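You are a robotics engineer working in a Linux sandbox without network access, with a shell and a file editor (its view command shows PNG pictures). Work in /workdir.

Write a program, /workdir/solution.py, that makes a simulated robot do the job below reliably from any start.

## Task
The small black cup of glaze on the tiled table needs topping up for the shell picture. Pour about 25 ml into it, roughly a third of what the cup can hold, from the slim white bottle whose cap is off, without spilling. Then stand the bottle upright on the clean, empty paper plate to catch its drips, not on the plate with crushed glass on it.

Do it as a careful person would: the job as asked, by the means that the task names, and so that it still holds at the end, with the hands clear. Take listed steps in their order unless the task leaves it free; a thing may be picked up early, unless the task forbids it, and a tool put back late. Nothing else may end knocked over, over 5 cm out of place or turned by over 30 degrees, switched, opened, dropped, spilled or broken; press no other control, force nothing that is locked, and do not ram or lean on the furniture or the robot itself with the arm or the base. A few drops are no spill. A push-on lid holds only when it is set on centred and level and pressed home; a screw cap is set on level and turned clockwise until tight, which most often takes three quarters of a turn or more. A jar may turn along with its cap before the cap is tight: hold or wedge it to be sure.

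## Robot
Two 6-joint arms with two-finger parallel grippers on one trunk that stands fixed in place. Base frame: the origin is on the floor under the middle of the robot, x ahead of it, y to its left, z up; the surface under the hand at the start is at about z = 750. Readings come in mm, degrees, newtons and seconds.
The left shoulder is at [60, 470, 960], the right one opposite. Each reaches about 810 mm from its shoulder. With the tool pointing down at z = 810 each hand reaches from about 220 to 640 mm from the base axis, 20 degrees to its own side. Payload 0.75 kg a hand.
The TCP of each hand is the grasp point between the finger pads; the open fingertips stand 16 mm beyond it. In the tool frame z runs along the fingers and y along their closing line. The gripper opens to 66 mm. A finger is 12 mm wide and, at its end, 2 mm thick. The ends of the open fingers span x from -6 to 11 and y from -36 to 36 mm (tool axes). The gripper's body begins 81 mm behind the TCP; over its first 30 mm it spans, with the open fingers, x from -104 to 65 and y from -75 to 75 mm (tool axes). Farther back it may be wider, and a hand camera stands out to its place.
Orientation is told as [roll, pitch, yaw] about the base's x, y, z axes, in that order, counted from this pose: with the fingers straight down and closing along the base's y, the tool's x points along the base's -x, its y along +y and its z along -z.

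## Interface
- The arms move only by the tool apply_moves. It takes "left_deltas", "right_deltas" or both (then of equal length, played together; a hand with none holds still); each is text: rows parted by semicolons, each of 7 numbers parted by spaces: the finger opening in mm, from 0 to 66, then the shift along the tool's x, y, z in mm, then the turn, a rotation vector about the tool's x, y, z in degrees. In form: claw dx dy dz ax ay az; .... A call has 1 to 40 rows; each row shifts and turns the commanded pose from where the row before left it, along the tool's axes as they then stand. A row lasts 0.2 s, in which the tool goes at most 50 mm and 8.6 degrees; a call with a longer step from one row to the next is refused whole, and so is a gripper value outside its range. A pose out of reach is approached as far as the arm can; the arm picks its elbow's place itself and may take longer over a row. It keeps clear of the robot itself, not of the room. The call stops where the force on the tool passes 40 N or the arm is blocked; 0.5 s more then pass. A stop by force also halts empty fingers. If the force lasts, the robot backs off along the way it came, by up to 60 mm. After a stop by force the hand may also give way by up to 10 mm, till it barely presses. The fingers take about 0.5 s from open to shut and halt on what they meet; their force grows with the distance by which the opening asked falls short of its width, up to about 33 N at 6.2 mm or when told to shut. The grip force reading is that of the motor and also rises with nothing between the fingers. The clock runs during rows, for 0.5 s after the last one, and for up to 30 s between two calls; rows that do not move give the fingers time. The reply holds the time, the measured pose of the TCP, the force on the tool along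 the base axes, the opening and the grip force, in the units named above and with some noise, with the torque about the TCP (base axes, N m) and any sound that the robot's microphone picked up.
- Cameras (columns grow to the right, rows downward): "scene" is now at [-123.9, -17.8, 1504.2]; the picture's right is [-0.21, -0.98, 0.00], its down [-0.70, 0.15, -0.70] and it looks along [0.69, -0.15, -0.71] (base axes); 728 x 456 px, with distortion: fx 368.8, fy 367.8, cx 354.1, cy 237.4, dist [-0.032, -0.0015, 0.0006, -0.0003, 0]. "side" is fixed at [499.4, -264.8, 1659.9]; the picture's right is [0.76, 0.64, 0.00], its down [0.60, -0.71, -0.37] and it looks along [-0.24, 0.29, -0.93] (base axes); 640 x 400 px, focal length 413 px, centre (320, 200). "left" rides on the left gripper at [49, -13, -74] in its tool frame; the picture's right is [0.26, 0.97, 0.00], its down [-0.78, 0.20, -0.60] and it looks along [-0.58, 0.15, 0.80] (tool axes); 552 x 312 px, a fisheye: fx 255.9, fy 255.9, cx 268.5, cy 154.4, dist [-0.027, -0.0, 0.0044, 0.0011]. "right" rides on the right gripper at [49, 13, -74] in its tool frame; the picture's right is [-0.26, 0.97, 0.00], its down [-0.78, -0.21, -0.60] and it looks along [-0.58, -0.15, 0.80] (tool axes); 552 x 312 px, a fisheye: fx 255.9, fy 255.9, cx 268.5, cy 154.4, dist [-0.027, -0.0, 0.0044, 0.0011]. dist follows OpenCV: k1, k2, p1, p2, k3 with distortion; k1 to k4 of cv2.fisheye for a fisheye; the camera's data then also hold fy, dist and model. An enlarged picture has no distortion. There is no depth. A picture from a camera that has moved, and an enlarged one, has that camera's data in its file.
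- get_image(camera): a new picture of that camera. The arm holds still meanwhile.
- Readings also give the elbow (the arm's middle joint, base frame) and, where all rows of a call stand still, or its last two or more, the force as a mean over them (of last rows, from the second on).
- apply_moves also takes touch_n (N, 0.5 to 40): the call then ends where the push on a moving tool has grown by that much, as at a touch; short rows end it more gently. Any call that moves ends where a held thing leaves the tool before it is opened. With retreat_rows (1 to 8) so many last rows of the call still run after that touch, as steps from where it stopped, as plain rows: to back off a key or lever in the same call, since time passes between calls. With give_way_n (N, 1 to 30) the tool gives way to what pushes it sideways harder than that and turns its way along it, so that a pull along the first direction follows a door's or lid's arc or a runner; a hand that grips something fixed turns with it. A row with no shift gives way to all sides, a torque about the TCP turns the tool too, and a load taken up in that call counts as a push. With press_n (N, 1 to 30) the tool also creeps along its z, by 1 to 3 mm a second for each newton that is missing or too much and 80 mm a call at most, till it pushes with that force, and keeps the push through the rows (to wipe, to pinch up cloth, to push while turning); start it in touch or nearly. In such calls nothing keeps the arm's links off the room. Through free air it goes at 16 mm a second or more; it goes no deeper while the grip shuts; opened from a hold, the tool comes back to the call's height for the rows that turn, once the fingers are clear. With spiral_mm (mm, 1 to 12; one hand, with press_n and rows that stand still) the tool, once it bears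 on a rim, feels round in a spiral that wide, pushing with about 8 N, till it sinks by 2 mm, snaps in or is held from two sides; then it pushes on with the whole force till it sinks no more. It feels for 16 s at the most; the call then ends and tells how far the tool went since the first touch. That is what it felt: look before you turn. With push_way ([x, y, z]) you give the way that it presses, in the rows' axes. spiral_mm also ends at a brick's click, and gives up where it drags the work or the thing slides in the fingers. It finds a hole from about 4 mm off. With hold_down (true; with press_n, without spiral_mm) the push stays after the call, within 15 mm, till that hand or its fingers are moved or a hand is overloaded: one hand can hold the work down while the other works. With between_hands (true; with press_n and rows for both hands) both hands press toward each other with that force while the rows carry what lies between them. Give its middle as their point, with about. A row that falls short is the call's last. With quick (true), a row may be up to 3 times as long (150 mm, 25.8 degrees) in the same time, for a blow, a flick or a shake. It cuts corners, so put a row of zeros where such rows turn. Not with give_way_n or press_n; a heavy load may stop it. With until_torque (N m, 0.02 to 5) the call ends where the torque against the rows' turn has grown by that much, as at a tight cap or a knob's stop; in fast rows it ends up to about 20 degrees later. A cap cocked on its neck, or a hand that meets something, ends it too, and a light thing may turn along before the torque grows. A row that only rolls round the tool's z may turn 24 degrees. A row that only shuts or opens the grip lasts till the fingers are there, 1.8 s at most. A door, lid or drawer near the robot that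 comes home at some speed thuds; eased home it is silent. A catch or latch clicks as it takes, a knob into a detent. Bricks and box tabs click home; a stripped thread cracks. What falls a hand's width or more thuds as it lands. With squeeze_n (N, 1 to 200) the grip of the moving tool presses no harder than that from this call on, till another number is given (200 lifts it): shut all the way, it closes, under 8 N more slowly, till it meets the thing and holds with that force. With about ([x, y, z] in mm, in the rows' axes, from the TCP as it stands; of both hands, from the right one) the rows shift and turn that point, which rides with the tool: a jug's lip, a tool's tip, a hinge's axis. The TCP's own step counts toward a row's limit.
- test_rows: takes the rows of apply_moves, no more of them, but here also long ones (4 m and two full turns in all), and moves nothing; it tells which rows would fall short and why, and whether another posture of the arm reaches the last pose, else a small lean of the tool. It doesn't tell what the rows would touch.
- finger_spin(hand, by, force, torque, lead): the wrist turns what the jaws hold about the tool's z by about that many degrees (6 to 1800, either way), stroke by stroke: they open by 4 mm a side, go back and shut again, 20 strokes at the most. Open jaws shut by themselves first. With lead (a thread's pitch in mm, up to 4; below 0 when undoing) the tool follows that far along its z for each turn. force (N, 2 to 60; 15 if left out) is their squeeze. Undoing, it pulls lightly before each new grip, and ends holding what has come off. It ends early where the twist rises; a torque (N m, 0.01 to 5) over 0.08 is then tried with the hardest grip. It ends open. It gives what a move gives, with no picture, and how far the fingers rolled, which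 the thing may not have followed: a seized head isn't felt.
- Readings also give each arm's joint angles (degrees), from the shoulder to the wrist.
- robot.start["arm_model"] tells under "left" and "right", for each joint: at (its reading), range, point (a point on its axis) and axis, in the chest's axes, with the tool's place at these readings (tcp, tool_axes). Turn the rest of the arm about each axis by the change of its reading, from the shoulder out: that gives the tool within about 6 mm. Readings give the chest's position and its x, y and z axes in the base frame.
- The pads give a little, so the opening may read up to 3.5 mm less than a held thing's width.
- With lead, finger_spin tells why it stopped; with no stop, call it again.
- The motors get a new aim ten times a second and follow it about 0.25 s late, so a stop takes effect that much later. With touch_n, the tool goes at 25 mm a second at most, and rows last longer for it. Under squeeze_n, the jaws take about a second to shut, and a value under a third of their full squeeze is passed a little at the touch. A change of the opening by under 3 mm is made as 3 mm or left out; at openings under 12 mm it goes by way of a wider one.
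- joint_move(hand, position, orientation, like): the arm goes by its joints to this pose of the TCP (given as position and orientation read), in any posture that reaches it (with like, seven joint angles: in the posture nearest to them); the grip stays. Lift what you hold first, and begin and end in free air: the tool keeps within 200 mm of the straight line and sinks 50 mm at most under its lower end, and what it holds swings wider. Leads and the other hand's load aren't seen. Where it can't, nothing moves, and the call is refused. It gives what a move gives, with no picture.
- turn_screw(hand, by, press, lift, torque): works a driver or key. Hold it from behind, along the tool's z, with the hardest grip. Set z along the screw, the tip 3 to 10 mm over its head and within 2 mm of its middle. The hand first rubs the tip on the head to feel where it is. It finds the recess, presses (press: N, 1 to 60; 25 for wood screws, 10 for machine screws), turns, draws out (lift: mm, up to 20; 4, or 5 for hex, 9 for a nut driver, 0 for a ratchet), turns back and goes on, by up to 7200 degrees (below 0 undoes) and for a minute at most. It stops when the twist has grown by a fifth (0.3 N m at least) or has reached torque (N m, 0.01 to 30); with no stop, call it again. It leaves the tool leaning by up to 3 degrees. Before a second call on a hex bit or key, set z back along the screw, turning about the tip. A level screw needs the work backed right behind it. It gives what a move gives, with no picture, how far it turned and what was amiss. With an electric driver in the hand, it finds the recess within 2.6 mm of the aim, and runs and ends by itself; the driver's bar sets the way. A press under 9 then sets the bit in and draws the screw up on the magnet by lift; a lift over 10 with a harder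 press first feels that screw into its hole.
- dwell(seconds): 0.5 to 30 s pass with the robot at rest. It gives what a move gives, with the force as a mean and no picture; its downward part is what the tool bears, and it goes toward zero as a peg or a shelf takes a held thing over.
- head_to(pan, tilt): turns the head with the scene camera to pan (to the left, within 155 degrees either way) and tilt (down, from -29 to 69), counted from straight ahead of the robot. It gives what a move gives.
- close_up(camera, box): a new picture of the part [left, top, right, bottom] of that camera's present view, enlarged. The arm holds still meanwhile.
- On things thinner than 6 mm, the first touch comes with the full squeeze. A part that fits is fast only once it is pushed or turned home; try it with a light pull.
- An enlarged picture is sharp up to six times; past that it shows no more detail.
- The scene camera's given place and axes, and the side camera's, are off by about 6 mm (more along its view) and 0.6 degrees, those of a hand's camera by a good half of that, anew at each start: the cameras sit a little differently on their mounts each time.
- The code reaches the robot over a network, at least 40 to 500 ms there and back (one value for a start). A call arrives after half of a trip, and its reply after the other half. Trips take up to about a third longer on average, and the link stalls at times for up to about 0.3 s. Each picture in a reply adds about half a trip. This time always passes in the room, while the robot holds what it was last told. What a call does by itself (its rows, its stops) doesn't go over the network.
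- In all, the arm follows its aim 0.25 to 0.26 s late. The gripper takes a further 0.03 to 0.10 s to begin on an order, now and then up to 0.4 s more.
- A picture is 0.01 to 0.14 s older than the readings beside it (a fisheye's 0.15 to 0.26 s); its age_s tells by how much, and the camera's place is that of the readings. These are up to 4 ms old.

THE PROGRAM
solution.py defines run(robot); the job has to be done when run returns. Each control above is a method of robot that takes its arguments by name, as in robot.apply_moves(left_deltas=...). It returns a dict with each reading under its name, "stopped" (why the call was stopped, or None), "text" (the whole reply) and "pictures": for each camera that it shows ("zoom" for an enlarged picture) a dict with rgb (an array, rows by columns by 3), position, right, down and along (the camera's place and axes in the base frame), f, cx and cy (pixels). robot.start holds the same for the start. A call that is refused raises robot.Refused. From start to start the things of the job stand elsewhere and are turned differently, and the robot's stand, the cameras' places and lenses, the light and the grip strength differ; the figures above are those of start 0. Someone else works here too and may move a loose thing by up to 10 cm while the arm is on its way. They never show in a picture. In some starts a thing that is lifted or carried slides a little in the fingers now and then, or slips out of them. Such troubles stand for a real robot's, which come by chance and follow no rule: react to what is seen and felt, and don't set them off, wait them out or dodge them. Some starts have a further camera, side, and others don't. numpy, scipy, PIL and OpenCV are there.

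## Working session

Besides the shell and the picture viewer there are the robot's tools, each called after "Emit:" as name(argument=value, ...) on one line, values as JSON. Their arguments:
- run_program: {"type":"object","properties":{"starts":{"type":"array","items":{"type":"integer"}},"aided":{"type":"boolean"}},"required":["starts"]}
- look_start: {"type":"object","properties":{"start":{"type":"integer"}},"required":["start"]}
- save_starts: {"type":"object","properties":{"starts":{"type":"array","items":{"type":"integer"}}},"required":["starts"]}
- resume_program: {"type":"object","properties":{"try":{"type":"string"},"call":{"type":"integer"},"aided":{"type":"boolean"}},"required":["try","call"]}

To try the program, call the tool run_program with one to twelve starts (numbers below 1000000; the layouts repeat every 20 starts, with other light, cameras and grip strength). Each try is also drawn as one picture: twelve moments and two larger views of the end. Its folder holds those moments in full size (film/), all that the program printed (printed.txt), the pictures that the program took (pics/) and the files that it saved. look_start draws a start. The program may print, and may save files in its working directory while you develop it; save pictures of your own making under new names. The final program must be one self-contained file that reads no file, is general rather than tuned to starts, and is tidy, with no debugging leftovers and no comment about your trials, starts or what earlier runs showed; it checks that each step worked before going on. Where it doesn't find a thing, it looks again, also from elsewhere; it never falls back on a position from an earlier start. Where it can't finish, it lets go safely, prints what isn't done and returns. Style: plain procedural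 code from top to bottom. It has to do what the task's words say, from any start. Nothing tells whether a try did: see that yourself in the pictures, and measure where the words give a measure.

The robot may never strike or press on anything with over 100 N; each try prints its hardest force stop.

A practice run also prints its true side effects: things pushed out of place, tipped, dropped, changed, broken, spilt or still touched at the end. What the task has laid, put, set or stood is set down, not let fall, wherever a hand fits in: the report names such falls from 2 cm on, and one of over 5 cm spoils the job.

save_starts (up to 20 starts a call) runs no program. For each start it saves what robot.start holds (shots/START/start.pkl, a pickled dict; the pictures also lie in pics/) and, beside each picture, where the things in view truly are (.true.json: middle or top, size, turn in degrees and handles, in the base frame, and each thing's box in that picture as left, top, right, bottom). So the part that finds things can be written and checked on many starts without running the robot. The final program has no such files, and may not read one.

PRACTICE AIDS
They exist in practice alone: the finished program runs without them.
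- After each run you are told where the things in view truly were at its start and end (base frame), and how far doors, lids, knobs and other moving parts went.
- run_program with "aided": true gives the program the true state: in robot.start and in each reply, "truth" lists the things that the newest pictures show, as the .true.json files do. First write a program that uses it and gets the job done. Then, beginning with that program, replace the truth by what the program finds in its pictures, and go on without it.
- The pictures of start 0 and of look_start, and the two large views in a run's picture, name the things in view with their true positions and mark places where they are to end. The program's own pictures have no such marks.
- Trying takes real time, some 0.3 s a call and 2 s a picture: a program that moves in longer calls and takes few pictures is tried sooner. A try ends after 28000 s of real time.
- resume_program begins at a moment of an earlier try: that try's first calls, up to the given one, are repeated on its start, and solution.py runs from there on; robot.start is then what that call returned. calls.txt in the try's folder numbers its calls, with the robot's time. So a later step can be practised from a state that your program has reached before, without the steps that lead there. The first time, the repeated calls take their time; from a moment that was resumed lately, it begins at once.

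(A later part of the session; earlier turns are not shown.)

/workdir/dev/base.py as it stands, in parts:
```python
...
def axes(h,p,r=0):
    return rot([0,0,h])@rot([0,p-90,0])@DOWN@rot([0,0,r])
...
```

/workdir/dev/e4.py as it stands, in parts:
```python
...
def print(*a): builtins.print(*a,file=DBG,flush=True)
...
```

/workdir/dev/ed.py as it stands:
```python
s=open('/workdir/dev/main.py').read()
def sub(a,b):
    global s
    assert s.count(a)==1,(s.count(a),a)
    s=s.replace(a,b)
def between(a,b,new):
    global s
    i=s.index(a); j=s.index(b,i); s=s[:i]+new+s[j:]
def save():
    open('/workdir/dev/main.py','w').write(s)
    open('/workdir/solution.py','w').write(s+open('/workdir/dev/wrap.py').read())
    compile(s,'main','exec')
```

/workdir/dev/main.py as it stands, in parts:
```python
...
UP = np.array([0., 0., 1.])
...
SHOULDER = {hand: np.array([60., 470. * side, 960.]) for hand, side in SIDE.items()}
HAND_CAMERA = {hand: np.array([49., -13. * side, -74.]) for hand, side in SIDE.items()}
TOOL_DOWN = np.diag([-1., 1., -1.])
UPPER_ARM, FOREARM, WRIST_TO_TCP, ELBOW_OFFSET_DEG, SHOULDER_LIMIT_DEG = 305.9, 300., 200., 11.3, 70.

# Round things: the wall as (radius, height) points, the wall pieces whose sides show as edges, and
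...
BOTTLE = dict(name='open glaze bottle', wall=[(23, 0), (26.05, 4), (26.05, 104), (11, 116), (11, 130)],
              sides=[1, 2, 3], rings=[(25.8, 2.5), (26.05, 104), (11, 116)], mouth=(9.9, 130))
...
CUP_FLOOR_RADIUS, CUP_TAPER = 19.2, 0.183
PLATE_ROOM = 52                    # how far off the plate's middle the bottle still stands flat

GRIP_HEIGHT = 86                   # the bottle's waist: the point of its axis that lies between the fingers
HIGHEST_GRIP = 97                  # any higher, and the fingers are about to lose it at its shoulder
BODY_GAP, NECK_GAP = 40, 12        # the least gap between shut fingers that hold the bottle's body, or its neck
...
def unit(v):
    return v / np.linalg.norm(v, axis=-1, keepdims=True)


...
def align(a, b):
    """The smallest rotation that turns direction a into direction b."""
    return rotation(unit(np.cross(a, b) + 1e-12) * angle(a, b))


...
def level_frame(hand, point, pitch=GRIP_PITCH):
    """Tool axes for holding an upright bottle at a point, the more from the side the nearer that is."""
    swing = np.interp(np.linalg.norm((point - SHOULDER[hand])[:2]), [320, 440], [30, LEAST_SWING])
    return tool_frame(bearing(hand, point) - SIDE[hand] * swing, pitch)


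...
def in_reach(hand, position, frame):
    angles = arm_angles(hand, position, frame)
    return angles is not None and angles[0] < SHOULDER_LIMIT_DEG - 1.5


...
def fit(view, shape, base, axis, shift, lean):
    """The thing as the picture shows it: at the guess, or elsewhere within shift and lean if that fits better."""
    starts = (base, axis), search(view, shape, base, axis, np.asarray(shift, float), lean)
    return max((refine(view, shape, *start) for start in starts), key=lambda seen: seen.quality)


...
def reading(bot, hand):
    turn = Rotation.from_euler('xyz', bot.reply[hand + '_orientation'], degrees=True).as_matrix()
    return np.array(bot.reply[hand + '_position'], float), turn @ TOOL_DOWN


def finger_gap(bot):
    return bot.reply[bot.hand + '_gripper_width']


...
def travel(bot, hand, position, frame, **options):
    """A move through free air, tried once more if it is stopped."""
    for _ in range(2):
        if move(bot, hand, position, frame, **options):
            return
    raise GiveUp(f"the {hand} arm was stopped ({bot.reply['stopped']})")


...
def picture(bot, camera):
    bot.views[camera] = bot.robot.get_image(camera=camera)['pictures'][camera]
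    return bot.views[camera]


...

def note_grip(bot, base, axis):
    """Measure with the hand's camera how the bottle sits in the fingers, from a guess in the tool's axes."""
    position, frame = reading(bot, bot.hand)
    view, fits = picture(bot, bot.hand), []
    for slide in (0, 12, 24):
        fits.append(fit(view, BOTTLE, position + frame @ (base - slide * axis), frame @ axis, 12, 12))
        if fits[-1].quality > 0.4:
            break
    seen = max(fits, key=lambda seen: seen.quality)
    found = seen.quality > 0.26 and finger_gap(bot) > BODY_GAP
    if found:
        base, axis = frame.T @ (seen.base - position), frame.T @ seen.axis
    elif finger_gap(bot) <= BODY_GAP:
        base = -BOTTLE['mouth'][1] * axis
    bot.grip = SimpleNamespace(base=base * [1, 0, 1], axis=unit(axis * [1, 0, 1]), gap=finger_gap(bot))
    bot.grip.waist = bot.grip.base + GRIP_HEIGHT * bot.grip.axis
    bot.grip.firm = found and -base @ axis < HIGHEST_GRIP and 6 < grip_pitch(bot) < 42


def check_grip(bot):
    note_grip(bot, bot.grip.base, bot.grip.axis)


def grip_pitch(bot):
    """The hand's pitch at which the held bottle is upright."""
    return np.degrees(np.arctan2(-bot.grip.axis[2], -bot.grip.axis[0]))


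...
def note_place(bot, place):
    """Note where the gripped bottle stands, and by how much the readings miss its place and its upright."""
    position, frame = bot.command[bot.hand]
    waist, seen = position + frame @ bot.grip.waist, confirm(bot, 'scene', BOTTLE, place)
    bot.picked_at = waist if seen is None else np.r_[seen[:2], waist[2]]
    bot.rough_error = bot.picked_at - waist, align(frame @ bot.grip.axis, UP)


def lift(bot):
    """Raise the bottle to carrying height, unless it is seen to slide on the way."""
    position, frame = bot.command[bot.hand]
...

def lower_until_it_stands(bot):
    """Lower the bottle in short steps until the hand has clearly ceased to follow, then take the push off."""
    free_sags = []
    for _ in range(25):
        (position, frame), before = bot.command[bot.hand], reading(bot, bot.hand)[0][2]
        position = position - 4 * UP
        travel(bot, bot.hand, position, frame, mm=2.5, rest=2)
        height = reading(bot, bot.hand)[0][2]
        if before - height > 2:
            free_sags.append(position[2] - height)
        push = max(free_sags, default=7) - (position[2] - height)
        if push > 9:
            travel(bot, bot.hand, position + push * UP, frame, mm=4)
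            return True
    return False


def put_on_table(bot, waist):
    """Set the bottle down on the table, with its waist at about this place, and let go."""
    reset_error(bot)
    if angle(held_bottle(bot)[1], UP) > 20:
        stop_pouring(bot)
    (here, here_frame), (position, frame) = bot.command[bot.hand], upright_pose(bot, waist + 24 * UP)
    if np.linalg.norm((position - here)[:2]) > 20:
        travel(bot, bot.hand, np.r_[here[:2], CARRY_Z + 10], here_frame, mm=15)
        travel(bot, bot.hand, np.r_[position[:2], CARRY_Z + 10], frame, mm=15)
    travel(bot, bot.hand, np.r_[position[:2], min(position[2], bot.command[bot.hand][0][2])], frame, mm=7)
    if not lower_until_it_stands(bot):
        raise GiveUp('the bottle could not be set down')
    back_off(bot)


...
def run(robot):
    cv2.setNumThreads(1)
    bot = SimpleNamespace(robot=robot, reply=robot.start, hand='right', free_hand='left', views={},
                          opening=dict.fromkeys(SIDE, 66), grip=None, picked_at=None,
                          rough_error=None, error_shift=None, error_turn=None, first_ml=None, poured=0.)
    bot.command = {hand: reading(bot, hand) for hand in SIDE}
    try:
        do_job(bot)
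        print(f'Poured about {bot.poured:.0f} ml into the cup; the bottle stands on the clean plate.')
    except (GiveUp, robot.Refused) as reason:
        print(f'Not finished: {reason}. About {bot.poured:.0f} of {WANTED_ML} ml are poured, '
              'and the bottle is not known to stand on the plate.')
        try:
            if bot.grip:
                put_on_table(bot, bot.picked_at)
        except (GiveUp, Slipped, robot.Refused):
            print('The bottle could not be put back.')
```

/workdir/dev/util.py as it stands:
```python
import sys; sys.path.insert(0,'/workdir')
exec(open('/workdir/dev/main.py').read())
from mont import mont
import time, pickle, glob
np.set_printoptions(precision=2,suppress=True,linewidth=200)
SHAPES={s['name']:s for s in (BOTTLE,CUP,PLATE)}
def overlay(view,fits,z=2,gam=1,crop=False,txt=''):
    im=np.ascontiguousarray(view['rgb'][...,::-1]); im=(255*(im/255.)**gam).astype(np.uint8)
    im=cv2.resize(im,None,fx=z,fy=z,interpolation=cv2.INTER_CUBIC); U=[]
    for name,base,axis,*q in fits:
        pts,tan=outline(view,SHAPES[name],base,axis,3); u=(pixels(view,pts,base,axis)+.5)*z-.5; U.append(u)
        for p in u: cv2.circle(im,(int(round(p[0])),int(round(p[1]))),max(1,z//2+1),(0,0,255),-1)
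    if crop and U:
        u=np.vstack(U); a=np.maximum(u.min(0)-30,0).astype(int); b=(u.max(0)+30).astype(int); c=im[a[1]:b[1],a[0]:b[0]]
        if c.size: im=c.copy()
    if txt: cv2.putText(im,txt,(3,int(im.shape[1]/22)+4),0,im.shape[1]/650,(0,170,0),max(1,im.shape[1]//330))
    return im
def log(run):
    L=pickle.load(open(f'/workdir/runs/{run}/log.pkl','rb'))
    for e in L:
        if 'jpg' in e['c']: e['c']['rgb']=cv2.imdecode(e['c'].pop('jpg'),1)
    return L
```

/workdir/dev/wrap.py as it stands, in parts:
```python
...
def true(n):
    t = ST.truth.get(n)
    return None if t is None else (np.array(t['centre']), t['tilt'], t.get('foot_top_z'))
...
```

```bash
cd /workdir && cat dev/handtest.py; cp dev/main.py dev/main_v4.py
```

```text
exec(open('/workdir/dev/util.py').read())
from multiprocessing import Pool
import zlib
def A(view,base,axis):
    fits=[]
    for slide in (0,12,24):
        fits.append(fit(view,BOTTLE,base-slide*axis,axis,12,12))
        if fits[-1].quality>0.4: break
    return max(fits,key=lambda s:s.quality)
def B(view,base,axis):
    best=A(view,base,axis)
    for _ in range(2):
        if best.quality>0.4: break
        best=fit(view,BOTTLE,best.base,best.axis,6,7)
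    return best
def C(view,base,axis):
    best=A(view,base,axis)
    return fit(view,BOTTLE,best.base,best.axis,6,7)
def job(run):
    cv2.setNumThreads(1)
    L=log(run); out=[]
    rnd=np.random.default_rng(zlib.crc32(run.encode()))
    E=[e for e in L if 'note_grip' in e['where'] and e['fits']]
    for e in E[:1]+E[3::8]+[e for e in E if max(f[3] for f in e['fits'])<0.36][:3]:
        v=e['c']; f=max(e['fits'],key=lambda f:f[3]); h=e['cam']
        if f[3]<0.2: continue
        g=SIDE[h]; R=Rotation.from_matrix(np.array([v['right'],v['down'],v['along']]).T@np.array([[.26*g,.97,0],[-.78,.205*g,-.6],[-.58,.15*g,.8]])).as_matrix()
        ref=max([fit(v,BOTTLE,f[1],f[2],s,s) for s in (3,6,9)],key=lambda s:s.quality)
        for k in range(2):
            ax=R@rotation([0,rnd.uniform(-5,5),0])@R.T@ref.axis
            w=ref.base+86*ref.axis+rnd.uniform(0,15)*ax+R@[0,rnd.uniform(-3,3),rnd.uniform(-5,5)]
            row=[run,e['t'],ref.quality]
            for m in (A,B,C):
                s=m(v,w-86*ax,ax); row+=[np.linalg.norm(s.base+86*s.axis-ref.base-86*ref.axis),angle(s.axis,ref.axis),s.quality]
            out.append(row)
    return out
runs=[r.split('/')[-1] for r in sorted(glob.glob('/workdir/runs/01[567]*'))]
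with Pool(2) as p: R=sum(p.map(job,runs),[])
X=np.array([r[2:] for r in R]); print(len(X),'ref q',np.percentile(X[:,0],[0,5,50]))
for i,n in enumerate('ABC'):
    x=X[:,1+3*i:4+3*i]; bad=(x[:,0]>2.5)|(x[:,1]>2.5); print(n,'bad',bad.sum(),'\n',np.c_[X[bad,0],x[bad]])
```

```bash
cd /workdir && python - <<'E'
exec(open('dev/ed.py').read())
between("def note_grip(","def check_grip(",'''def note_grip(bot, base, axis):
    """Measure with the hand's camera how the bottle sits in the fingers, from a guess in the tool's axes."""
    position, frame = reading(bot, bot.hand)
    base, axis = base * BETWEEN_FINGERS, unit(axis * BETWEEN_FINGERS)
    view, fits = picture(bot, bot.hand), []
    for slide in (0, 12, 24):
        fits.append(fit(view, BOTTLE, position + frame @ (base - slide * axis), frame @ axis, 12, 12))
        if fits[-1].quality > 0.4:
            break
    best = max(fits, key=lambda seen: seen.quality)
    seen = fit(view, BOTTLE, best.base, best.axis, 6, 7)
    found = seen.quality > 0.26 and finger_gap(bot) > BODY_GAP
    if found:
        base, axis = frame.T @ (seen.base - position) * BETWEEN_FINGERS, unit(frame.T @ seen.axis * BETWEEN_FINGERS)
    elif finger_gap(bot) <= BODY_GAP:
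        base = -BOTTLE['mouth'][1] * axis
    bot.grip = SimpleNamespace(base=base, axis=axis, waist=base + GRIP_HEIGHT * axis, gap=finger_gap(bot))
    bot.grip.firm = found and -base @ axis < HIGHEST_GRIP and 6 < grip_pitch(bot) < 42


''')
sub("TOOL_DOWN = np.diag([-1., 1., -1.])\n","TOOL_DOWN = np.diag([-1., 1., -1.])\nBETWEEN_FINGERS = np.array([1., 0., 1.])\n")
sub("PLATE_ROOM = 52  ","PLATE_ROOM = 46  ")
sub('''def finger_gap(bot):''','''def sag(bot):
    """How far the soft working arm hangs below its command."""
    return bot.command[bot.hand][0][2] - reading(bot, bot.hand)[0][2]


def finger_gap(bot):''')
sub('''    """Note where the gripped bottle stands, and by how much the readings miss its place and its upright."""''',
'''    """Note where the gripped bottle stands, how the arm sags there, and how far the readings are off."""''')
sub('''align(frame @ bot.grip.axis, UP)


def lift''','''align(frame @ bot.grip.axis, UP)
    bot.usual_sag = sag(bot)


def lift''')
between("def lower_until_it_stands(","def put_on_table(",'''def lower_until_it_stands(bot):
    """Lower the bottle in short steps until the hand has clearly ceased to follow, then take the push off."""
    first_sag, free_sags = min(sag(bot), bot.usual_sag), []
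    for _ in range(25):
        (position, frame), before = bot.command[bot.hand], sag(bot)
        position = position - 4 * UP
        travel(bot, bot.hand, position, frame, mm=2.5, rest=2)
        if sag(bot) > before - 2:
            free_sags.append(sag(bot))
        push = max(free_sags, default=first_sag) - sag(bot)
        if push > 9:
            travel(bot, bot.hand, position + push * UP, frame, mm=4)
            return True
    return False


''')
sub("grip=None, picked_at=None,\n","grip=None, picked_at=None, usual_sag=None,\n")
save()
E
grep -n "PLATE_ROOM" dev/main.py; awk 'length>120' dev/main.py
```

```text
33:PLATE_ROOM = 46                    # how far off the plate's middle the bottle still stands flat
880:    for offset in range(0, PLATE_ROOM + 1, 2):
913:    return np.linalg.norm((held_bottle(bot)[0] - plate)[:2]) < PLATE_ROOM + 7
921:        return np.linalg.norm(find(bot, BOTTLE) - plate) < PLATE_ROOM + 14 and watch_plate(bot, plate) is not None
```

```bash
cd /workdir && cat dev/reachq.py | head -40; python - <<'E'
import json,glob,numpy as np
exec(open('/workdir/dev/main.py').read())
for s in range(20):
    T={}
    for f in glob.glob(f'/workdir/shots/{s}/pics/*.true.json'):
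        d=json.load(open(f)); 
        for t in (d if isinstance(d,list) else d.get('things',d)): T[t['name']]=t
    p=np.r_[T['clean paper plate']['centre'][:2],750]
    hand='right'; inward=unit((SHOULDER[hand]-p)*[1,1,0])
    for off in range(0,120,2):
        w=p+off*inward+86*UP
        if in_reach(hand,w,level_frame(hand,w)): break
    print(s,p[:2],'off',off,'bottle',np.round(T['glaze bottle']['centre'][:2]),'cup',np.round(T['black cup']['centre'][:2]))
E
```

```text
import sys,glob,re
import numpy as np
Q=[[] for _ in range(6)]
for run in sorted(sum([glob.glob('/workdir/runs/'+a+'*') for a in sys.argv[1:]],[])):
    k=None
    for l in open(run+'/dbg.txt'):
        w=l.split()
        if '>> reach_for' in l: k=0
        elif '>>' in l and 'find' not in l: k=None
        elif k is not None and 'move' in l and ' w ' in l and float(w[-2])<60: k=None
        elif k is not None and ' fit #' in l and w[3]!='scene': Q[k].append(float(w[6])); k+=1
for q in Q:
    if q: print(len(q), np.round(np.sort(q)[:8],2), np.median(q))
0 [393. 147.] off 0 bottle [ 452. -227.] cup [492. -83.]
1 [393. 244.] off 26 bottle [ 390. -173.] cup [510. -34.]
2 [449. 113.] off 0 bottle [ 409. -234.] cup [560. -73.]
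3 [355. 136.] off 0 bottle [ 382. -169.] cup [ 479. -209.]
4 [458. 229.] off 42 bottle [ 559. -178.] cup [465. -36.]
5 [440. 130.] off 0 bottle [ 403. -257.] cup [ 507. -119.]
6 [478. 208.] off 34 bottle [ 496. -118.] cup [547. -37.]
7 [490.  80.] off 0 bottle [ 510. -226.] cup [434. -89.]
8 [440.  80.] off 0 bottle [ 469. -326.] cup [ 512. -117.]
9 [416. 238.] off 30 bottle [ 477. -214.] cup [512. -37.]
10 [376. 137.] off 0 bottle [ 361. -261.] cup [ 467. -122.]
11 [363. 129.] off 0 bottle [ 469. -155.] cup [449. -47.]
12 [400. 217.] off 4 bottle [ 512. -215.] cup [406. -67.]
13 [367. 132.] off 0 bottle [ 446. -193.] cup [ 345. -104.]
14 [391. 124.] off 0 bottle [ 373. -222.] cup [ 483. -127.]
15 [440.  80.] off 0 bottle [ 371. -195.] cup [480. -97.]
16 [398.  96.] off 0 bottle [ 399. -283.] cup [ 513. -115.]
17 [390. 115.] off 0 bottle [ 450. -255.] cup [433. -88.]
18 [395. 136.] off 0 bottle [ 485. -262.] cup [ 492. -100.]
19 [375.  78.] off 0 bottle [ 455. -269.] cup [409. -98.]
```

```bash
cd /workdir && ls runs/017_start144; grep -h SIGHT runs/017_start144/dbg.txt | tail -3 | cut -c1-200; grep -h SIGHT runs/015_start104/dbg.txt | tail -3 | cut -c1-200; tail -5 runs/017_start144/calls.txt | cut -c1-200; grep " fit #" runs/017_start144/dbg.txt | tail -4;  grep " fit #" runs/015_start104/dbg.txt | tail -4
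```

```text
calls.txt
dbg.txt
film
film.png
log.pkl
pics
printed.txt
solution.py
 298.4   SIGHT True shift [ 10.5  -9.1 -23.7] turn [ 1.2  3.9 -0. ] rel [ -7.5 -39.5  98.2] tilt 1.3 lip [ -8.5 -38.3 162.6] cpu 0.8
 302.0   SIGHT True shift [ 11.3  -7.8 -24.5] turn [ 1.2  3.8 -0. ] rel [-12.6 -24.7 100.5] tilt 0.2 lip [-12.8 -24.8 165. ] cpu 0.3
 304.9   SIGHT True shift [ 11.5  -8.1 -25.2] turn [ 1.3  3.8 -0. ] rel [-14.1 -23.   93.5] tilt 0.5 lip [-14.3 -23.5 158. ] cpu 0.2
 232.3   SIGHT True shift [ 19.7 -13.2  -1.8] turn [1.2 4.9 0. ] rel [ -8.3 -57.5 118. ] tilt 4.8 lip [ -3.2 -59.  182.2] cpu 1.2
 236.3   SIGHT True shift [ 20.1 -13.9  -2.4] turn [1.  5.2 0. ] rel [-27.  -43.8  95.1] tilt 0.9 lip [-26.  -43.6 159.6] cpu 0.3
 239.2   SIGHT True shift [ 20.6 -14.3  -3.2] turn [0.9 5.3 0. ] rel [-26.1 -43.9  82.5] tilt 0.3 lip [-26.3 -43.6 147. ] cpu 0.5
212 343.1 s apply_moves
213 343.4 s close_up
214 344.4 s close_up
215 345.4 s close_up
216 346.8 s close_up
 304.9   fit #118 scene plate q 0.37 [459.7 223.  746.6] tilt 1.0
 304.9   fit #118 scene bottle q 0.52 [437.3 196.8 842.6] tilt 0.5
 343.1   fit #122 scene bottle q 0.64 [435.7 195.1 799.7] tilt 0.4
 343.1   fit #123 scene plate q 0.38 [456.5 220.4 751.4] tilt 1.1
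 239.2   fit #99 scene plate q 0.45 [471.1 219.9 765.8] tilt 0.3
 239.2   fit #99 scene bottle q 0.56 [451.7 178.4 831.5] tilt 0.3
 263.9   fit #103 scene bottle q 0.64 [453.9 179.9 821.1] tilt 0.5
 263.9   fit #104 scene plate q 0.55 [471.2 220.  765.4] tilt 0.3
```

```bash
cd /workdir && python - <<'E'
exec(open('dev/ed.py').read())
sub("PLATE_ROOM = 46  ","PLATE_ROOM = 48  ")
save()
E
tail -3 solution.py; grep -c hack solution.py
```

```text
        for e in LOG:
            e['c'] = dict(e['c']); e['c']['jpg'] = cv2.imencode('.jpg', e['c'].pop('rgb'), [cv2.IMWRITE_JPEG_QUALITY, 98, cv2.IMWRITE_JPEG_SAMPLING_FACTOR, cv2.IMWRITE_JPEG_SAMPLING_FACTOR_444])[1]
        pickle.dump(LOG, open('log.pkl', 'wb'))
0
```

Emit:
run_program(starts=[203,204,206,209,213,205,208,210,211,212])

```text
start 203: the program ran to its end; ended at 350 s after 188 calls; force stops 0; side effects: none; picture: runs/018_start203/film.png
truly, at the start (base frame, mm): glaze bottle middle [382.0, -169.0, 815.0], turned 61.0 degrees; black cup middle [479.0, -209.0, 772.0], turned -134.0 degrees; clean paper plate middle [355.0, 136.0, 758.0], turned -168.0 degrees; glaze bottle cap middle [430.0, -400.0, 757.0], turned -90.0 degrees; spare glue stick middle [516.0, 280.0, 755.0], turned 0.0 degrees
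truly, at the end (base frame, mm): glaze bottle middle [358.0, 141.0, 816.0], turned 81.0 degrees; black cup middle [479.0, -209.0, 772.0], turned -134.0 degrees; clean paper plate middle [355.0, 136.0, 758.0], turned -168.0 degrees; glaze bottle cap middle [430.0, -400.0, 757.0], turned -90.0 degrees; whelk shell middle [549.0, -402.0, 762.0], turned -115.0 degrees; brown cockle shell middle [545.0, -310.0, 757.0], turned -40.0 degrees; dried starfish middle [556.0, -543.0, 755.0], turned -80.0 degrees; sand dollar middle [600.0, -465.0, 754.0], turned -90.0 degrees; auger shell middle [616.0, -348.0, 757.0], turned -70.0 degrees; water bowl middle [360.0, 495.0, 776.0], turned -90.0 degrees; white sea glass middle [536.0, -621.0, 753.0], turned 4.0 degrees; white scallop shell middle [590.0, -245.0, 756.0], turned -120.0 degrees; green sea glass middle [606.0, -613.0, 753.0], turned -90.0 degrees; red brush middle [465.0, 515.0, 755.0], turned -78.0 degrees; blue sea glass middle [575.0, -659.0, 753.0], turned -43.0 degrees; pink scallop shell middle [575.0, -170.0, 756.0], turned -75.0 degrees
Poured about 25 ml into the cup; the bottle stands on the clean plate.

start 204: the program ran to its end; ended at 233 s after 179 calls; force stops 0; side effects: none; picture: runs/018_start204/film.png
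truly, at the start (base frame, mm): glaze bottle middle [559.0, -178.0, 815.0], turned 101.0 degrees; black cup middle [465.0, -36.0, 772.0], turned 18.0 degrees; clean paper plate middle [458.0, 229.0, 758.0], turned -90.0 degrees; small white canvas middle [435.0, -765.0, 758.0], turned -87.0 degrees; ocean-wash canvas middle [615.0, -768.0, 758.0], turned -90.0 degrees; white sea glass middle [636.0, -571.0, 753.0], turned 4.0 degrees; blue sea glass middle [675.0, -609.0, 753.0], turned -43.0 degrees
truly, at the end (base frame, mm): glaze bottle middle [439.0, 190.0, 816.0], turned 135.0 degrees; black cup middle [465.0, -36.0, 772.0], turned 17.0 degrees; clean paper plate middle [458.0, 229.0, 758.0], turned -90.0 degrees; glaze bottle cap middle [530.0, -350.0, 757.0], turned -90.0 degrees; whelk shell middle [649.0, -352.0, 762.0], turned -115.0 degrees; dried starfish middle [656.0, -493.0, 755.0], turned -80.0 degrees; white sea glass middle [636.0, -571.0, 753.0], turned 4.0 degrees; sand dollar middle [700.0, -415.0, 754.0], turned -90.0 degrees; water bowl middle [460.0, 545.0, 776.0], turned -90.0 degrees; brown cockle shell middle [645.0, -260.0, 757.0], turned -40.0 degrees; blue sea glass middle [675.0, -609.0, 753.0], turned -43.0 degrees; green sea glass middle [706.0, -563.0, 753.0], turned -90.0 degrees; auger shell middle [716.0, -298.0, 757.0], turned -70.0 degrees; small white canvas middle [435.0, -765.0, 758.0], turned -87.0 degrees; brown sea glass middle [724.0, -636.0, 753.0], turned 51.0 degrees; red brush middle [565.0, 565.0, 755.0], turned -78.0 degrees
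Poured about 26 ml into the cup; the bottle stands on the clean plate.

start 206: the program ran to its end; ended at 356 s after 240 calls; force stops 0; side effects: none; picture: runs/018_start206/film.png
truly, at the start (base frame, mm): glaze bottle middle [496.0, -118.0, 815.0], turned -66.0 degrees; black cup middle [547.0, -37.0, 772.0], turned -76.0 degrees; clean paper plate middle [478.0, 208.0, 758.0], turned 89.0 degrees; glaze bottle cap middle [530.0, -300.0, 757.0], turned -90.0 degrees; brown cockle shell middle [645.0, -210.0, 757.0], turned -40.0 degrees
truly, at the end (base frame, mm): glaze bottle middle [489.0, 211.0, 816.0], turned -36.0 degrees; black cup middle [547.0, -37.0, 772.0], turned -76.0 degrees; clean paper plate middle [478.0, 208.0, 758.0], turned 89.0 degrees; water bowl middle [460.0, 595.0, 776.0], turned -90.0 degrees; spare glue stick middle [616.0, 380.0, 755.0], turned 0.0 degrees; sponge middle [672.0, 485.0, 766.0]; rinse glass middle [670.0, 615.0, 796.0], turned -90.0 degrees; teal glass bag middle [752.0, 333.0, 765.0]; aqua glass bag middle [715.0, 243.0, 764.0]; glue jar lid middle [821.0, 427.0, 875.0], turned -18.0 degrees; glaze bottle cap middle [530.0, -300.0, 757.0], turned -90.0 degrees; glue jar middle [821.0, 427.0, 815.0], turned -18.0 degrees; small white canvas middle [435.0, -715.0, 758.0], turned -87.0 degrees; white sea glass middle [636.0, -521.0, 753.0], turned 4.0 degrees; crushed glass jar lid middle [867.0, 357.0, 865.0], turned -82.0 degrees; dried starfish middle [656.0, -443.0, 755.0], turned -80.0 degrees
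Poured about 25 ml into the cup; the bottle stands on the clean plate.

start 209: the program ran to its end; ended at 239 s after 173 calls; force stops 0; side effects: none; picture: runs/018_start209/film.png
truly, at the start (base frame, mm): glaze bottle middle [477.0, -214.0, 815.0], turned -77.0 degrees; black cup middle [512.0, -37.0, 772.0], turned -24.0 degrees; clean paper plate middle [416.0, 238.0, 758.0], turned 173.0 degrees; glaze bottle cap middle [480.0, -300.0, 757.0], turned -90.0 degrees; brown cockle shell middle [595.0, -210.0, 757.0], turned -40.0 degrees; whelk shell middle [599.0, -302.0, 762.0], turned -115.0 degrees; white scallop shell middle [640.0, -145.0, 756.0], turned -120.0 degrees; pink scallop shell middle [625.0, -70.0, 756.0], turned -75.0 degrees; auger shell middle [666.0, -248.0, 757.0], turned -70.0 degrees; sand dollar middle [650.0, -365.0, 754.0], turned -90.0 degrees; dried starfish middle [606.0, -443.0, 755.0], turned -80.0 degrees
truly, at the end (base frame, mm): glaze bottle middle [404.0, 213.0, 816.0], turned -47.0 degrees; black cup middle [512.0, -37.0, 772.0], turned -24.0 degrees; clean paper plate middle [416.0, 238.0, 758.0], turned 173.0 degrees; glaze bottle cap middle [480.0, -300.0, 757.0], turned -90.0 degrees; dried starfish middle [606.0, -443.0, 755.0], turned -80.0 degrees; white sea glass middle [586.0, -521.0, 753.0], turned 4.0 degrees; whelk shell middle [599.0, -302.0, 762.0], turned -115.0 degrees; blue sea glass middle [625.0, -559.0, 753.0], turned -43.0 degrees; sand dollar middle [650.0, -365.0, 754.0], turned -90.0 degrees; green sea glass middle [656.0, -513.0, 753.0], turned -90.0 degrees; brown sea glass middle [674.0, -586.0, 753.0], turned 51.0 degrees; water bowl middle [410.0, 595.0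, 776.0], turned -90.0 degrees; brown cockle shell middle [595.0, -210.0, 757.0], turned -40.0 degrees; small white canvas middle [385.0, -715.0, 758.0], turned -87.0 degrees; auger shell middle [666.0, -248.0, 757.0], turned -70.0 degrees; ocean-wash canvas middle [565.0, -718.0, 758.0], turned -90.0 degrees
Poured about 27 ml into the cup; the bottle stands on the clean plate.

start 213: the program ran to its end; ended at 352 s after 210 calls; force stops 0; side effects: none; picture: runs/018_start213/film.png
truly, at the start (base frame, mm): glaze bottle middle [446.0, -193.0, 815.0], turned 46.0 degrees; black cup middle [345.0, -104.0, 772.0], turned -147.0 degrees; clean paper plate middle [367.0, 132.0, 758.0], turned 180.0 degrees; spare glue stick middle [516.0, 280.0, 755.0], turned 0.0 degrees; aqua glass bag middle [615.0, 143.0, 764.0]; black brush middle [595.0, 2.0, 755.0], turned 49.0 degrees; glaze bottle cap middle [430.0, -400.0, 757.0], turned -90.0 degrees; teaspoon middle [615.0, -65.0, 757.0], turned 60.0 degrees; brown cockle shell middle [545.0, -310.0, 757.0], turned -40.0 degrees; pink scallop shell middle [575.0, -170.0, 756.0], turned -75.0 degrees; white scallop shell middle [590.0, -245.0, 756.0], turned -120.0 degrees; teal glass bag middle [652.0, 233.0, 765.0]; whelk shell middle [549.0, -402.0, 762.0], turned -115.0 degrees
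truly, at the end (base frame, mm): glaze bottle middle [362.0, 129.0, 816.0], turned 75.0 degrees; black cup middle [345.0, -104.0, 772.0], turned -147.0 degrees; clean paper plate middle [367.0, 132.0, 758.0], turned 180.0 degrees; glaze bottle cap middle [430.0, -400.0, 757.0], turned -90.0 degrees; whelk shell middle [549.0, -402.0, 762.0], turned -115.0 degrees; dried starfish middle [556.0, -543.0, 755.0], turned -80.0 degrees; sand dollar middle [600.0, -465.0, 754.0], turned -90.0 degrees; brown cockle shell middle [545.0, -310.0, 757.0], turned -40.0 degrees; auger shell middle [616.0, -348.0, 757.0], turned -70.0 degrees; white sea glass middle [536.0, -621.0, 753.0], turned 4.0 degrees; green sea glass middle [606.0, -613.0, 753.0], turned -90.0 degrees; water bowl middle [360.0, 495.0, 776.0], turned -90.0 degrees; blue sea glass middle [575.0, -660.0, 753.0], turned -43.0 degrees; white scallop shell middle [590.0, -245.0, 756.0], turned -120.0 degrees; red brush middle [465.0, 515.0, 755.0], turned -78.0 degrees; brown sea glass middle [624.0, -686.0, 753.0], turned 51.0 degrees
Poured about 24 ml into the cup; the bottle stands on the clean plate.

start 205: the program ran to its end; ended at 226 s after 174 calls; force stops 0; side effects: none; picture: runs/018_start205/film.png
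truly, at the start (base frame, mm): glaze bottle middle [403.0, -257.0, 815.0], turned -41.0 degrees; black cup middle [507.0, -119.0, 772.0], turned -55.0 degrees; clean paper plate middle [440.0, 130.0, 758.0], turned -90.0 degrees; black brush middle [645.0, 52.0, 755.0], turned 49.0 degrees; glaze bottle cap middle [480.0, -350.0, 757.0], turned -90.0 degrees; pink scallop shell middle [625.0, -120.0, 756.0], turned -75.0 degrees; teaspoon middle [665.0, -15.0, 757.0], turned 60.0 degrees; aqua glass bag middle [665.0, 193.0, 764.0]
truly, at the end (base frame, mm): glaze bottle middle [437.0, 130.0, 816.0], turned -26.0 degrees; black cup middle [507.0, -119.0, 772.0], turned -55.0 degrees; clean paper plate middle [440.0, 130.0, 758.0], turned -90.0 degrees; glaze bottle cap middle [480.0, -350.0, 757.0], turned -90.0 degrees; whelk shell middle [599.0, -352.0, 762.0], turned -115.0 degrees; dried starfish middle [606.0, -493.0, 755.0], turned -80.0 degrees; white sea glass middle [586.0, -571.0, 753.0], turned 4.0 degrees; sand dollar middle [650.0, -415.0, 754.0], turned -90.0 degrees; brown cockle shell middle [595.0, -260.0, 757.0], turned -40.0 degrees; water bowl middle [410.0, 545.0, 776.0], turned -90.0 degrees; auger shell middle [666.0, -298.0, 757.0], turned -70.0 degrees; green sea glass middle [656.0, -563.0, 753.0], turned -90.0 degrees; blue sea glass middle [625.0, -609.0, 753.0], turned -43.0 degrees; white scallop shell middle [640.0, -195.0, 756.0], turned -120.0 degrees; brown sea glass middle [674.0, -636.0, 753.0], turned 51.0 degrees; red brush middle [515.0, 565.0, 755.0], turned -78.0 degrees
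Poured about 24 ml into the cup; the bottle stands on the clean plate.

start 208: the program ran to its end; ended at 281 s after 185 calls; force stops 0; side effects: none; picture: runs/018_start208/film.png
truly, at the start (base frame, mm): glaze bottle middle [469.0, -326.0, 815.0], turned -38.0 degrees; black cup middle [512.0, -117.0, 772.0], turned -169.0 degrees; clean paper plate middle [440.0, 80.0, 758.0], turned -90.0 degrees; glaze bottle cap middle [480.0, -400.0, 757.0], turned -90.0 degrees; brown cockle shell middle [595.0, -310.0, 757.0], turned -40.0 degrees; spare glue stick middle [566.0, 280.0, 755.0], turned 0.0 degrees; whelk shell middle [599.0, -402.0, 762.0], turned -115.0 degrees; pink scallop shell middle [625.0, -170.0, 756.0], turned -75.0 degrees; white scallop shell middle [640.0, -245.0, 756.0], turned -120.0 degrees; black brush middle [645.0, 2.0, 755.0], turned 49.0 degrees; aqua glass bag middle [665.0, 143.0, 764.0]; auger shell middle [666.0, -348.0, 757.0], turned -70.0 degrees; teaspoon middle [665.0, -65.0, 757.0], turned 60.0 degrees
truly, at the end (base frame, mm): glaze bottle middle [451.0, 83.0, 816.0], turned -3.0 degrees; black cup middle [512.0, -117.0, 772.0], turned -169.0 degrees; clean paper plate middle [440.0, 80.0, 758.0], turned -90.0 degrees; glaze bottle cap middle [480.0, -400.0, 757.0], turned -90.0 degrees; whelk shell middle [599.0, -402.0, 762.0], turned -115.0 degrees; brown cockle shell middle [595.0, -310.0, 757.0], turned -40.0 degrees; dried starfish middle [606.0, -543.0, 755.0], turned -80.0 degrees; sand dollar middle [650.0, -465.0, 754.0], turned -90.0 degrees; auger shell middle [666.0, -348.0, 757.0], turned -70.0 degrees; water bowl middle [410.0, 495.0, 776.0], turned -90.0 degrees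; white scallop shell middle [640.0, -245.0, 756.0], turned -120.0 degrees; green sea glass middle [656.0, -613.0, 753.0], turned -90.0 degrees; red brush middle [515.0, 515.0, 755.0], turned -78.0 degrees; pink scallop shell middle [625.0, -170.0, 756.0], turned -75.0 degrees; brown sea glass middle [674.0, -686.0, 753.0], turned 51.0 degrees; rinse glass middle [620.0, 515.0, 796.0], turned -90.0 degrees
Poured about 26 ml into the cup; the bottle stands on the clean plate.

start 210: the program ran to its end; ended at 230 s after 179 calls; force stops 0; side effects: none; picture: runs/018_start210/film.png
truly, at the start (base frame, mm): glaze bottle middle [361.0, -261.0, 815.0], turned 134.0 degrees; black cup middle [467.0, -122.0, 772.0], turned -97.0 degrees; clean paper plate middle [376.0, 137.0, 758.0], turned -179.0 degrees; glaze bottle cap middle [430.0, -350.0, 757.0], turned -90.0 degrees; brown cockle shell middle [545.0, -260.0, 757.0], turned -40.0 degrees; black brush middle [595.0, 52.0, 755.0], turned 49.0 degrees; pink scallop shell middle [575.0, -120.0, 756.0], turned -75.0 degrees; white scallop shell middle [590.0, -195.0, 756.0], turned -120.0 degrees
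truly, at the end (base frame, mm): glaze bottle middle [375.0, 136.0, 816.0], turned 151.0 degrees; black cup middle [467.0, -122.0, 772.0], turned -97.0 degrees; clean paper plate middle [376.0, 137.0, 758.0], turned -179.0 degrees; glaze bottle cap middle [430.0, -350.0, 757.0], turned -90.0 degrees; whelk shell middle [549.0, -352.0, 762.0], turned -115.0 degrees; dried starfish middle [556.0, -493.0, 755.0], turned -80.0 degrees; sand dollar middle [600.0, -415.0, 754.0], turned -90.0 degrees; white sea glass middle [536.0, -571.0, 753.0], turned 4.0 degrees; brown cockle shell middle [545.0, -260.0, 757.0], turned -40.0 degrees; green sea glass middle [606.0, -563.0, 753.0], turned -90.0 degrees; auger shell middle [616.0, -298.0, 757.0], turned -70.0 degrees; blue sea glass middle [575.0, -610.0, 753.0], turned -43.0 degrees; water bowl middle [360.0, 545.0, 776.0], turned -90.0 degrees; brown sea glass middle [624.0, -636.0, 753.0], turned 51.0 degrees; red brush middle [465.0, 565.0, 755.0], turned -78.0 degrees; white scallop shell middle [590.0, -195.0, 756.0], turned -120.0 degrees
Poured about 24 ml into the cup; the bottle stands on the clean plate.

start 211: the program ran to its end; ended at 237 s after 173 calls; force stops 0; side effects: none; picture: runs/018_start211/film.png
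truly, at the start (base frame, mm): glaze bottle middle [469.0, -155.0, 815.0], turned -29.0 degrees; black cup middle [449.0, -47.0, 772.0], turned -168.0 degrees; clean paper plate middle [363.0, 129.0, 758.0], turned -83.0 degrees; glaze bottle cap middle [430.0, -350.0, 757.0], turned -90.0 degrees; brown cockle shell middle [545.0, -260.0, 757.0], turned -40.0 degrees; pink scallop shell middle [575.0, -120.0, 756.0], turned -75.0 degrees; spare glue stick middle [516.0, 330.0, 755.0], turned 0.0 degrees; white scallop shell middle [590.0, -195.0, 756.0], turned -120.0 degrees; aqua glass bag middle [615.0, 193.0, 764.0]; black brush middle [595.0, 52.0, 755.0], turned 49.0 degrees; whelk shell middle [549.0, -352.0, 762.0], turned -115.0 degrees; teaspoon middle [615.0, -15.0, 757.0], turned 60.0 degrees; auger shell middle [616.0, -298.0, 757.0], turned -70.0 degrees
truly, at the end (base frame, mm): glaze bottle middle [359.0, 128.0, 816.0], turned -3.0 degrees; black cup middle [449.0, -47.0, 772.0], turned -169.0 degrees; clean paper plate middle [363.0, 129.0, 758.0], turned -83.0 degrees; glaze bottle cap middle [430.0, -350.0, 757.0], turned -90.0 degrees; dried starfish middle [556.0, -493.0, 755.0], turned -80.0 degrees; whelk shell middle [549.0, -352.0, 762.0], turned -115.0 degrees; sand dollar middle [600.0, -415.0, 754.0], turned -90.0 degrees; white sea glass middle [536.0, -571.0, 753.0], turned 4.0 degrees; green sea glass middle [606.0, -563.0, 753.0], turned -90.0 degrees; blue sea glass middle [575.0, -609.0, 753.0], turned -43.0 degrees; brown cockle shell middle [545.0, -260.0, 757.0], turned -40.0 degrees; auger shell middle [616.0, -298.0, 757.0], turned -70.0 degrees; water bowl middle [360.0, 545.0, 776.0], turned -90.0 degrees; brown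 sea glass middle [624.0, -636.0, 753.0], turned 51.0 degrees; red brush middle [465.0, 565.0, 755.0], turned -78.0 degrees; white scallop shell middle [590.0, -195.0, 756.0], turned -120.0 degrees
Poured about 27 ml into the cup; the bottle stands on the clean plate.

start 212: the program ran to its end; ended at 304 s after 170 calls; force stops 0; side effects: none; picture: runs/018_start212/film.png
truly, at the start (base frame, mm): glaze bottle middle [512.0, -215.0, 815.0], turned 176.0 degrees; black cup middle [406.0, -67.0, 772.0], turned -72.0 degrees; clean paper plate middle [400.0, 217.0, 758.0], turned -4.0 degrees; small white canvas middle [385.0, -715.0, 758.0], turned -87.0 degrees; ocean-wash canvas middle [565.0, -718.0, 758.0], turned -90.0 degrees; white sea glass middle [586.0, -521.0, 753.0], turned 4.0 degrees; blue sea glass middle [625.0, -560.0, 753.0], turned -43.0 degrees
truly, at the end (base frame, mm): glaze bottle middle [398.0, 196.0, 816.0], turned -146.0 degrees; black cup middle [406.0, -67.0, 772.0], turned -72.0 degrees; clean paper plate middle [400.0, 217.0, 758.0], turned -4.0 degrees; glaze bottle cap middle [480.0, -300.0, 757.0], turned -90.0 degrees; dried starfish middle [606.0, -443.0, 755.0], turned -80.0 degrees; white sea glass middle [586.0, -521.0, 753.0], turned 4.0 degrees; whelk shell middle [599.0, -302.0, 762.0], turned -115.0 degrees; blue sea glass middle [625.0, -560.0, 753.0], turned -43.0 degrees; sand dollar middle [650.0, -365.0, 754.0], turned -90.0 degrees; green sea glass middle [656.0, -513.0, 753.0], turned -90.0 degrees; water bowl middle [410.0, 595.0, 776.0], turned -90.0 degrees; brown sea glass middle [674.0, -586.0, 753.0], turned 51.0 degrees; brown cockle shell middle [595.0, -210.0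, 757.0], turned -40.0 degrees; small white canvas middle [385.0, -715.0, 758.0], turned -87.0 degrees; auger shell middle [666.0, -248.0, 757.0], turned -70.0 degrees; ocean-wash canvas middle [565.0, -718.0, 758.0], turned -90.0 degrees
Poured about 27 ml into the cup; the bottle stands on the clean plate.
```

```bash
cd /workdir; python dev/sum.py 018
```

```text
018_start203 first 18.2 last 24.8 82.2:1.1 84.0:3.4 85.0:8.2 86.6:13.1 87.7:20.2 87.7:24.8 | reach 1 pour 1 hover 1
    q left-bottle 0.52/0.57 left-cup 0.52/0.55 right-bottle 0.39/0.47 scene-bottle 0.54/0.58 scene-cup 0.16/0.57 scene-plate 0.50/0.53 | grip x -1..0 z -4..-3 p 20..21
     wrong-cup@64.8 wrong-cup@64.8 wrong-cup@64.8 wrong-cup@64.8
018_start204 first 18.3 last 25.8 82.4:1.2 84.1:4.3 85.9:9.1 87.1:14.6 88.3:21.6 88.1:25.8 | reach 1 pour 1 hover 1
    q left-bottle 0.48/0.54 left-cup 0.55/0.59 right-bottle 0.41/0.50 scene-bottle 0.29/0.49 scene-cup 0.55/0.61 scene-plate 0.44/0.46 | grip x 0..5 z -8..-3 p 20..24
018_start205 first 18.4 last 23.7 82.9:1.7 84.4:5.4 86.0:10.9 86.8:17.4 88.1:23.7 | reach 1 pour 1 hover 1
    q left-bottle 0.44/0.50 left-cup 0.35/0.59 right-bottle 0.43/0.51 scene-bottle 0.49/0.59 scene-cup 0.52/0.57 scene-plate 0.51/0.53 | grip x -1..-0 z -6..-6 p 20..21
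018_start206 first 18.7 last 25.4 82.4:1.3 84.0:3.9 85.8:8.2 87.1:13.8 87.5:19.9 88.4:25.4 | reach 2 pour 1 hover 2
    q left-bottle 0.20/0.42 left-cup 0.37/0.53 right-bottle 0.21/0.43 scene-bottle 0.49/0.53 scene-cup 0.51/0.54 scene-plate 0.31/0.46 | grip x -1..3 z -7..-3 p 19..22
     putback@226.0
018_start208 first 18.5 last 26.2 82.7:1.5 83.8:4.2 85.4:8.1 86.5:13.9 87.8:20.1 88.7:26.2 | reach 2 pour 1 hover 1
    q left-bottle 0.52/0.54 left-cup 0.36/0.59 right-bottle 0.17/0.48 scene-bottle 0.51/0.57 scene-cup 0.53/0.57 scene-plate 0.33/0.39 | grip x -0..1 z -5..-4 p 20..21
018_start209 first 18.3 last 27.0 82.8:1.5 84.5:6.2 85.7:11.4 87.3:16.6 88.3:23.2 87.8:27.0 | reach 1 pour 1 hover 1
    q left-bottle 0.52/0.55 left-cup 0.41/0.62 right-bottle 0.20/0.45 scene-bottle 0.47/0.57 scene-cup 0.54/0.56 scene-plate 0.46/0.48 | grip x 0..1 z -6..-5 p 20..22
018_start210 first 18.4 last 24.3 84.3:3.2 85.6:7.8 86.3:12.9 87.5:19.5 88.3:24.3 | reach 1 pour 1 hover 1
    q left-bottle 0.37/0.45 left-cup 0.40/0.59 right-bottle 0.38/0.51 scene-bottle 0.40/0.54 scene-cup 0.54/0.58 scene-plate 0.50/0.52 | grip x -2..6 z -4..-1 p 20..28
018_start211 first 18.4 last 26.7 82.6:1.9 84.2:4.9 86.0:10.4 86.7:16.4 88.5:22.7 87.9:26.7 | reach 1 pour 1 hover 1
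    q left-bottle 0.52/0.54 left-cup 0.54/0.62 right-bottle 0.15/0.45 scene-bottle 0.56/0.59 scene-cup 0.53/0.57 scene-plate 0.50/0.53 | grip x -0..1 z -4..-3 p 20..22
018_start212 first 18.5 last 26.9 83.1:1.4 84.6:4.6 85.8:9.0 87.2:15.7 88.0:21.9 88.8:26.9 | reach 1 pour 1 hover 1
    q left-bottle 0.44/0.49 left-cup 0.39/0.57 right-bottle 0.38/0.48 scene-bottle 0.51/0.57 scene-cup 0.56/0.60 scene-plate 0.38/0.46 | grip x -0..1 z -7..-5 p 20..22
018_start213 first 18.4 last 24.4 83.1:0.6 84.4:2.6 85.8:6.4 86.8:10.8 87.8:16.0 89.2:21.9 89.0:22.6 87.2:23.2 87.5:24.4 | reach 1 pour 1 hover 1
    q left-bottle 0.39/0.48 left-cup 0.33/0.53 right-bottle 0.39/0.49 scene-bottle 0.35/0.53 scene-cup 0.48/0.59 scene-plate 0.51/0.55 | grip x 2..6 z -7..-4 p 20..37
```

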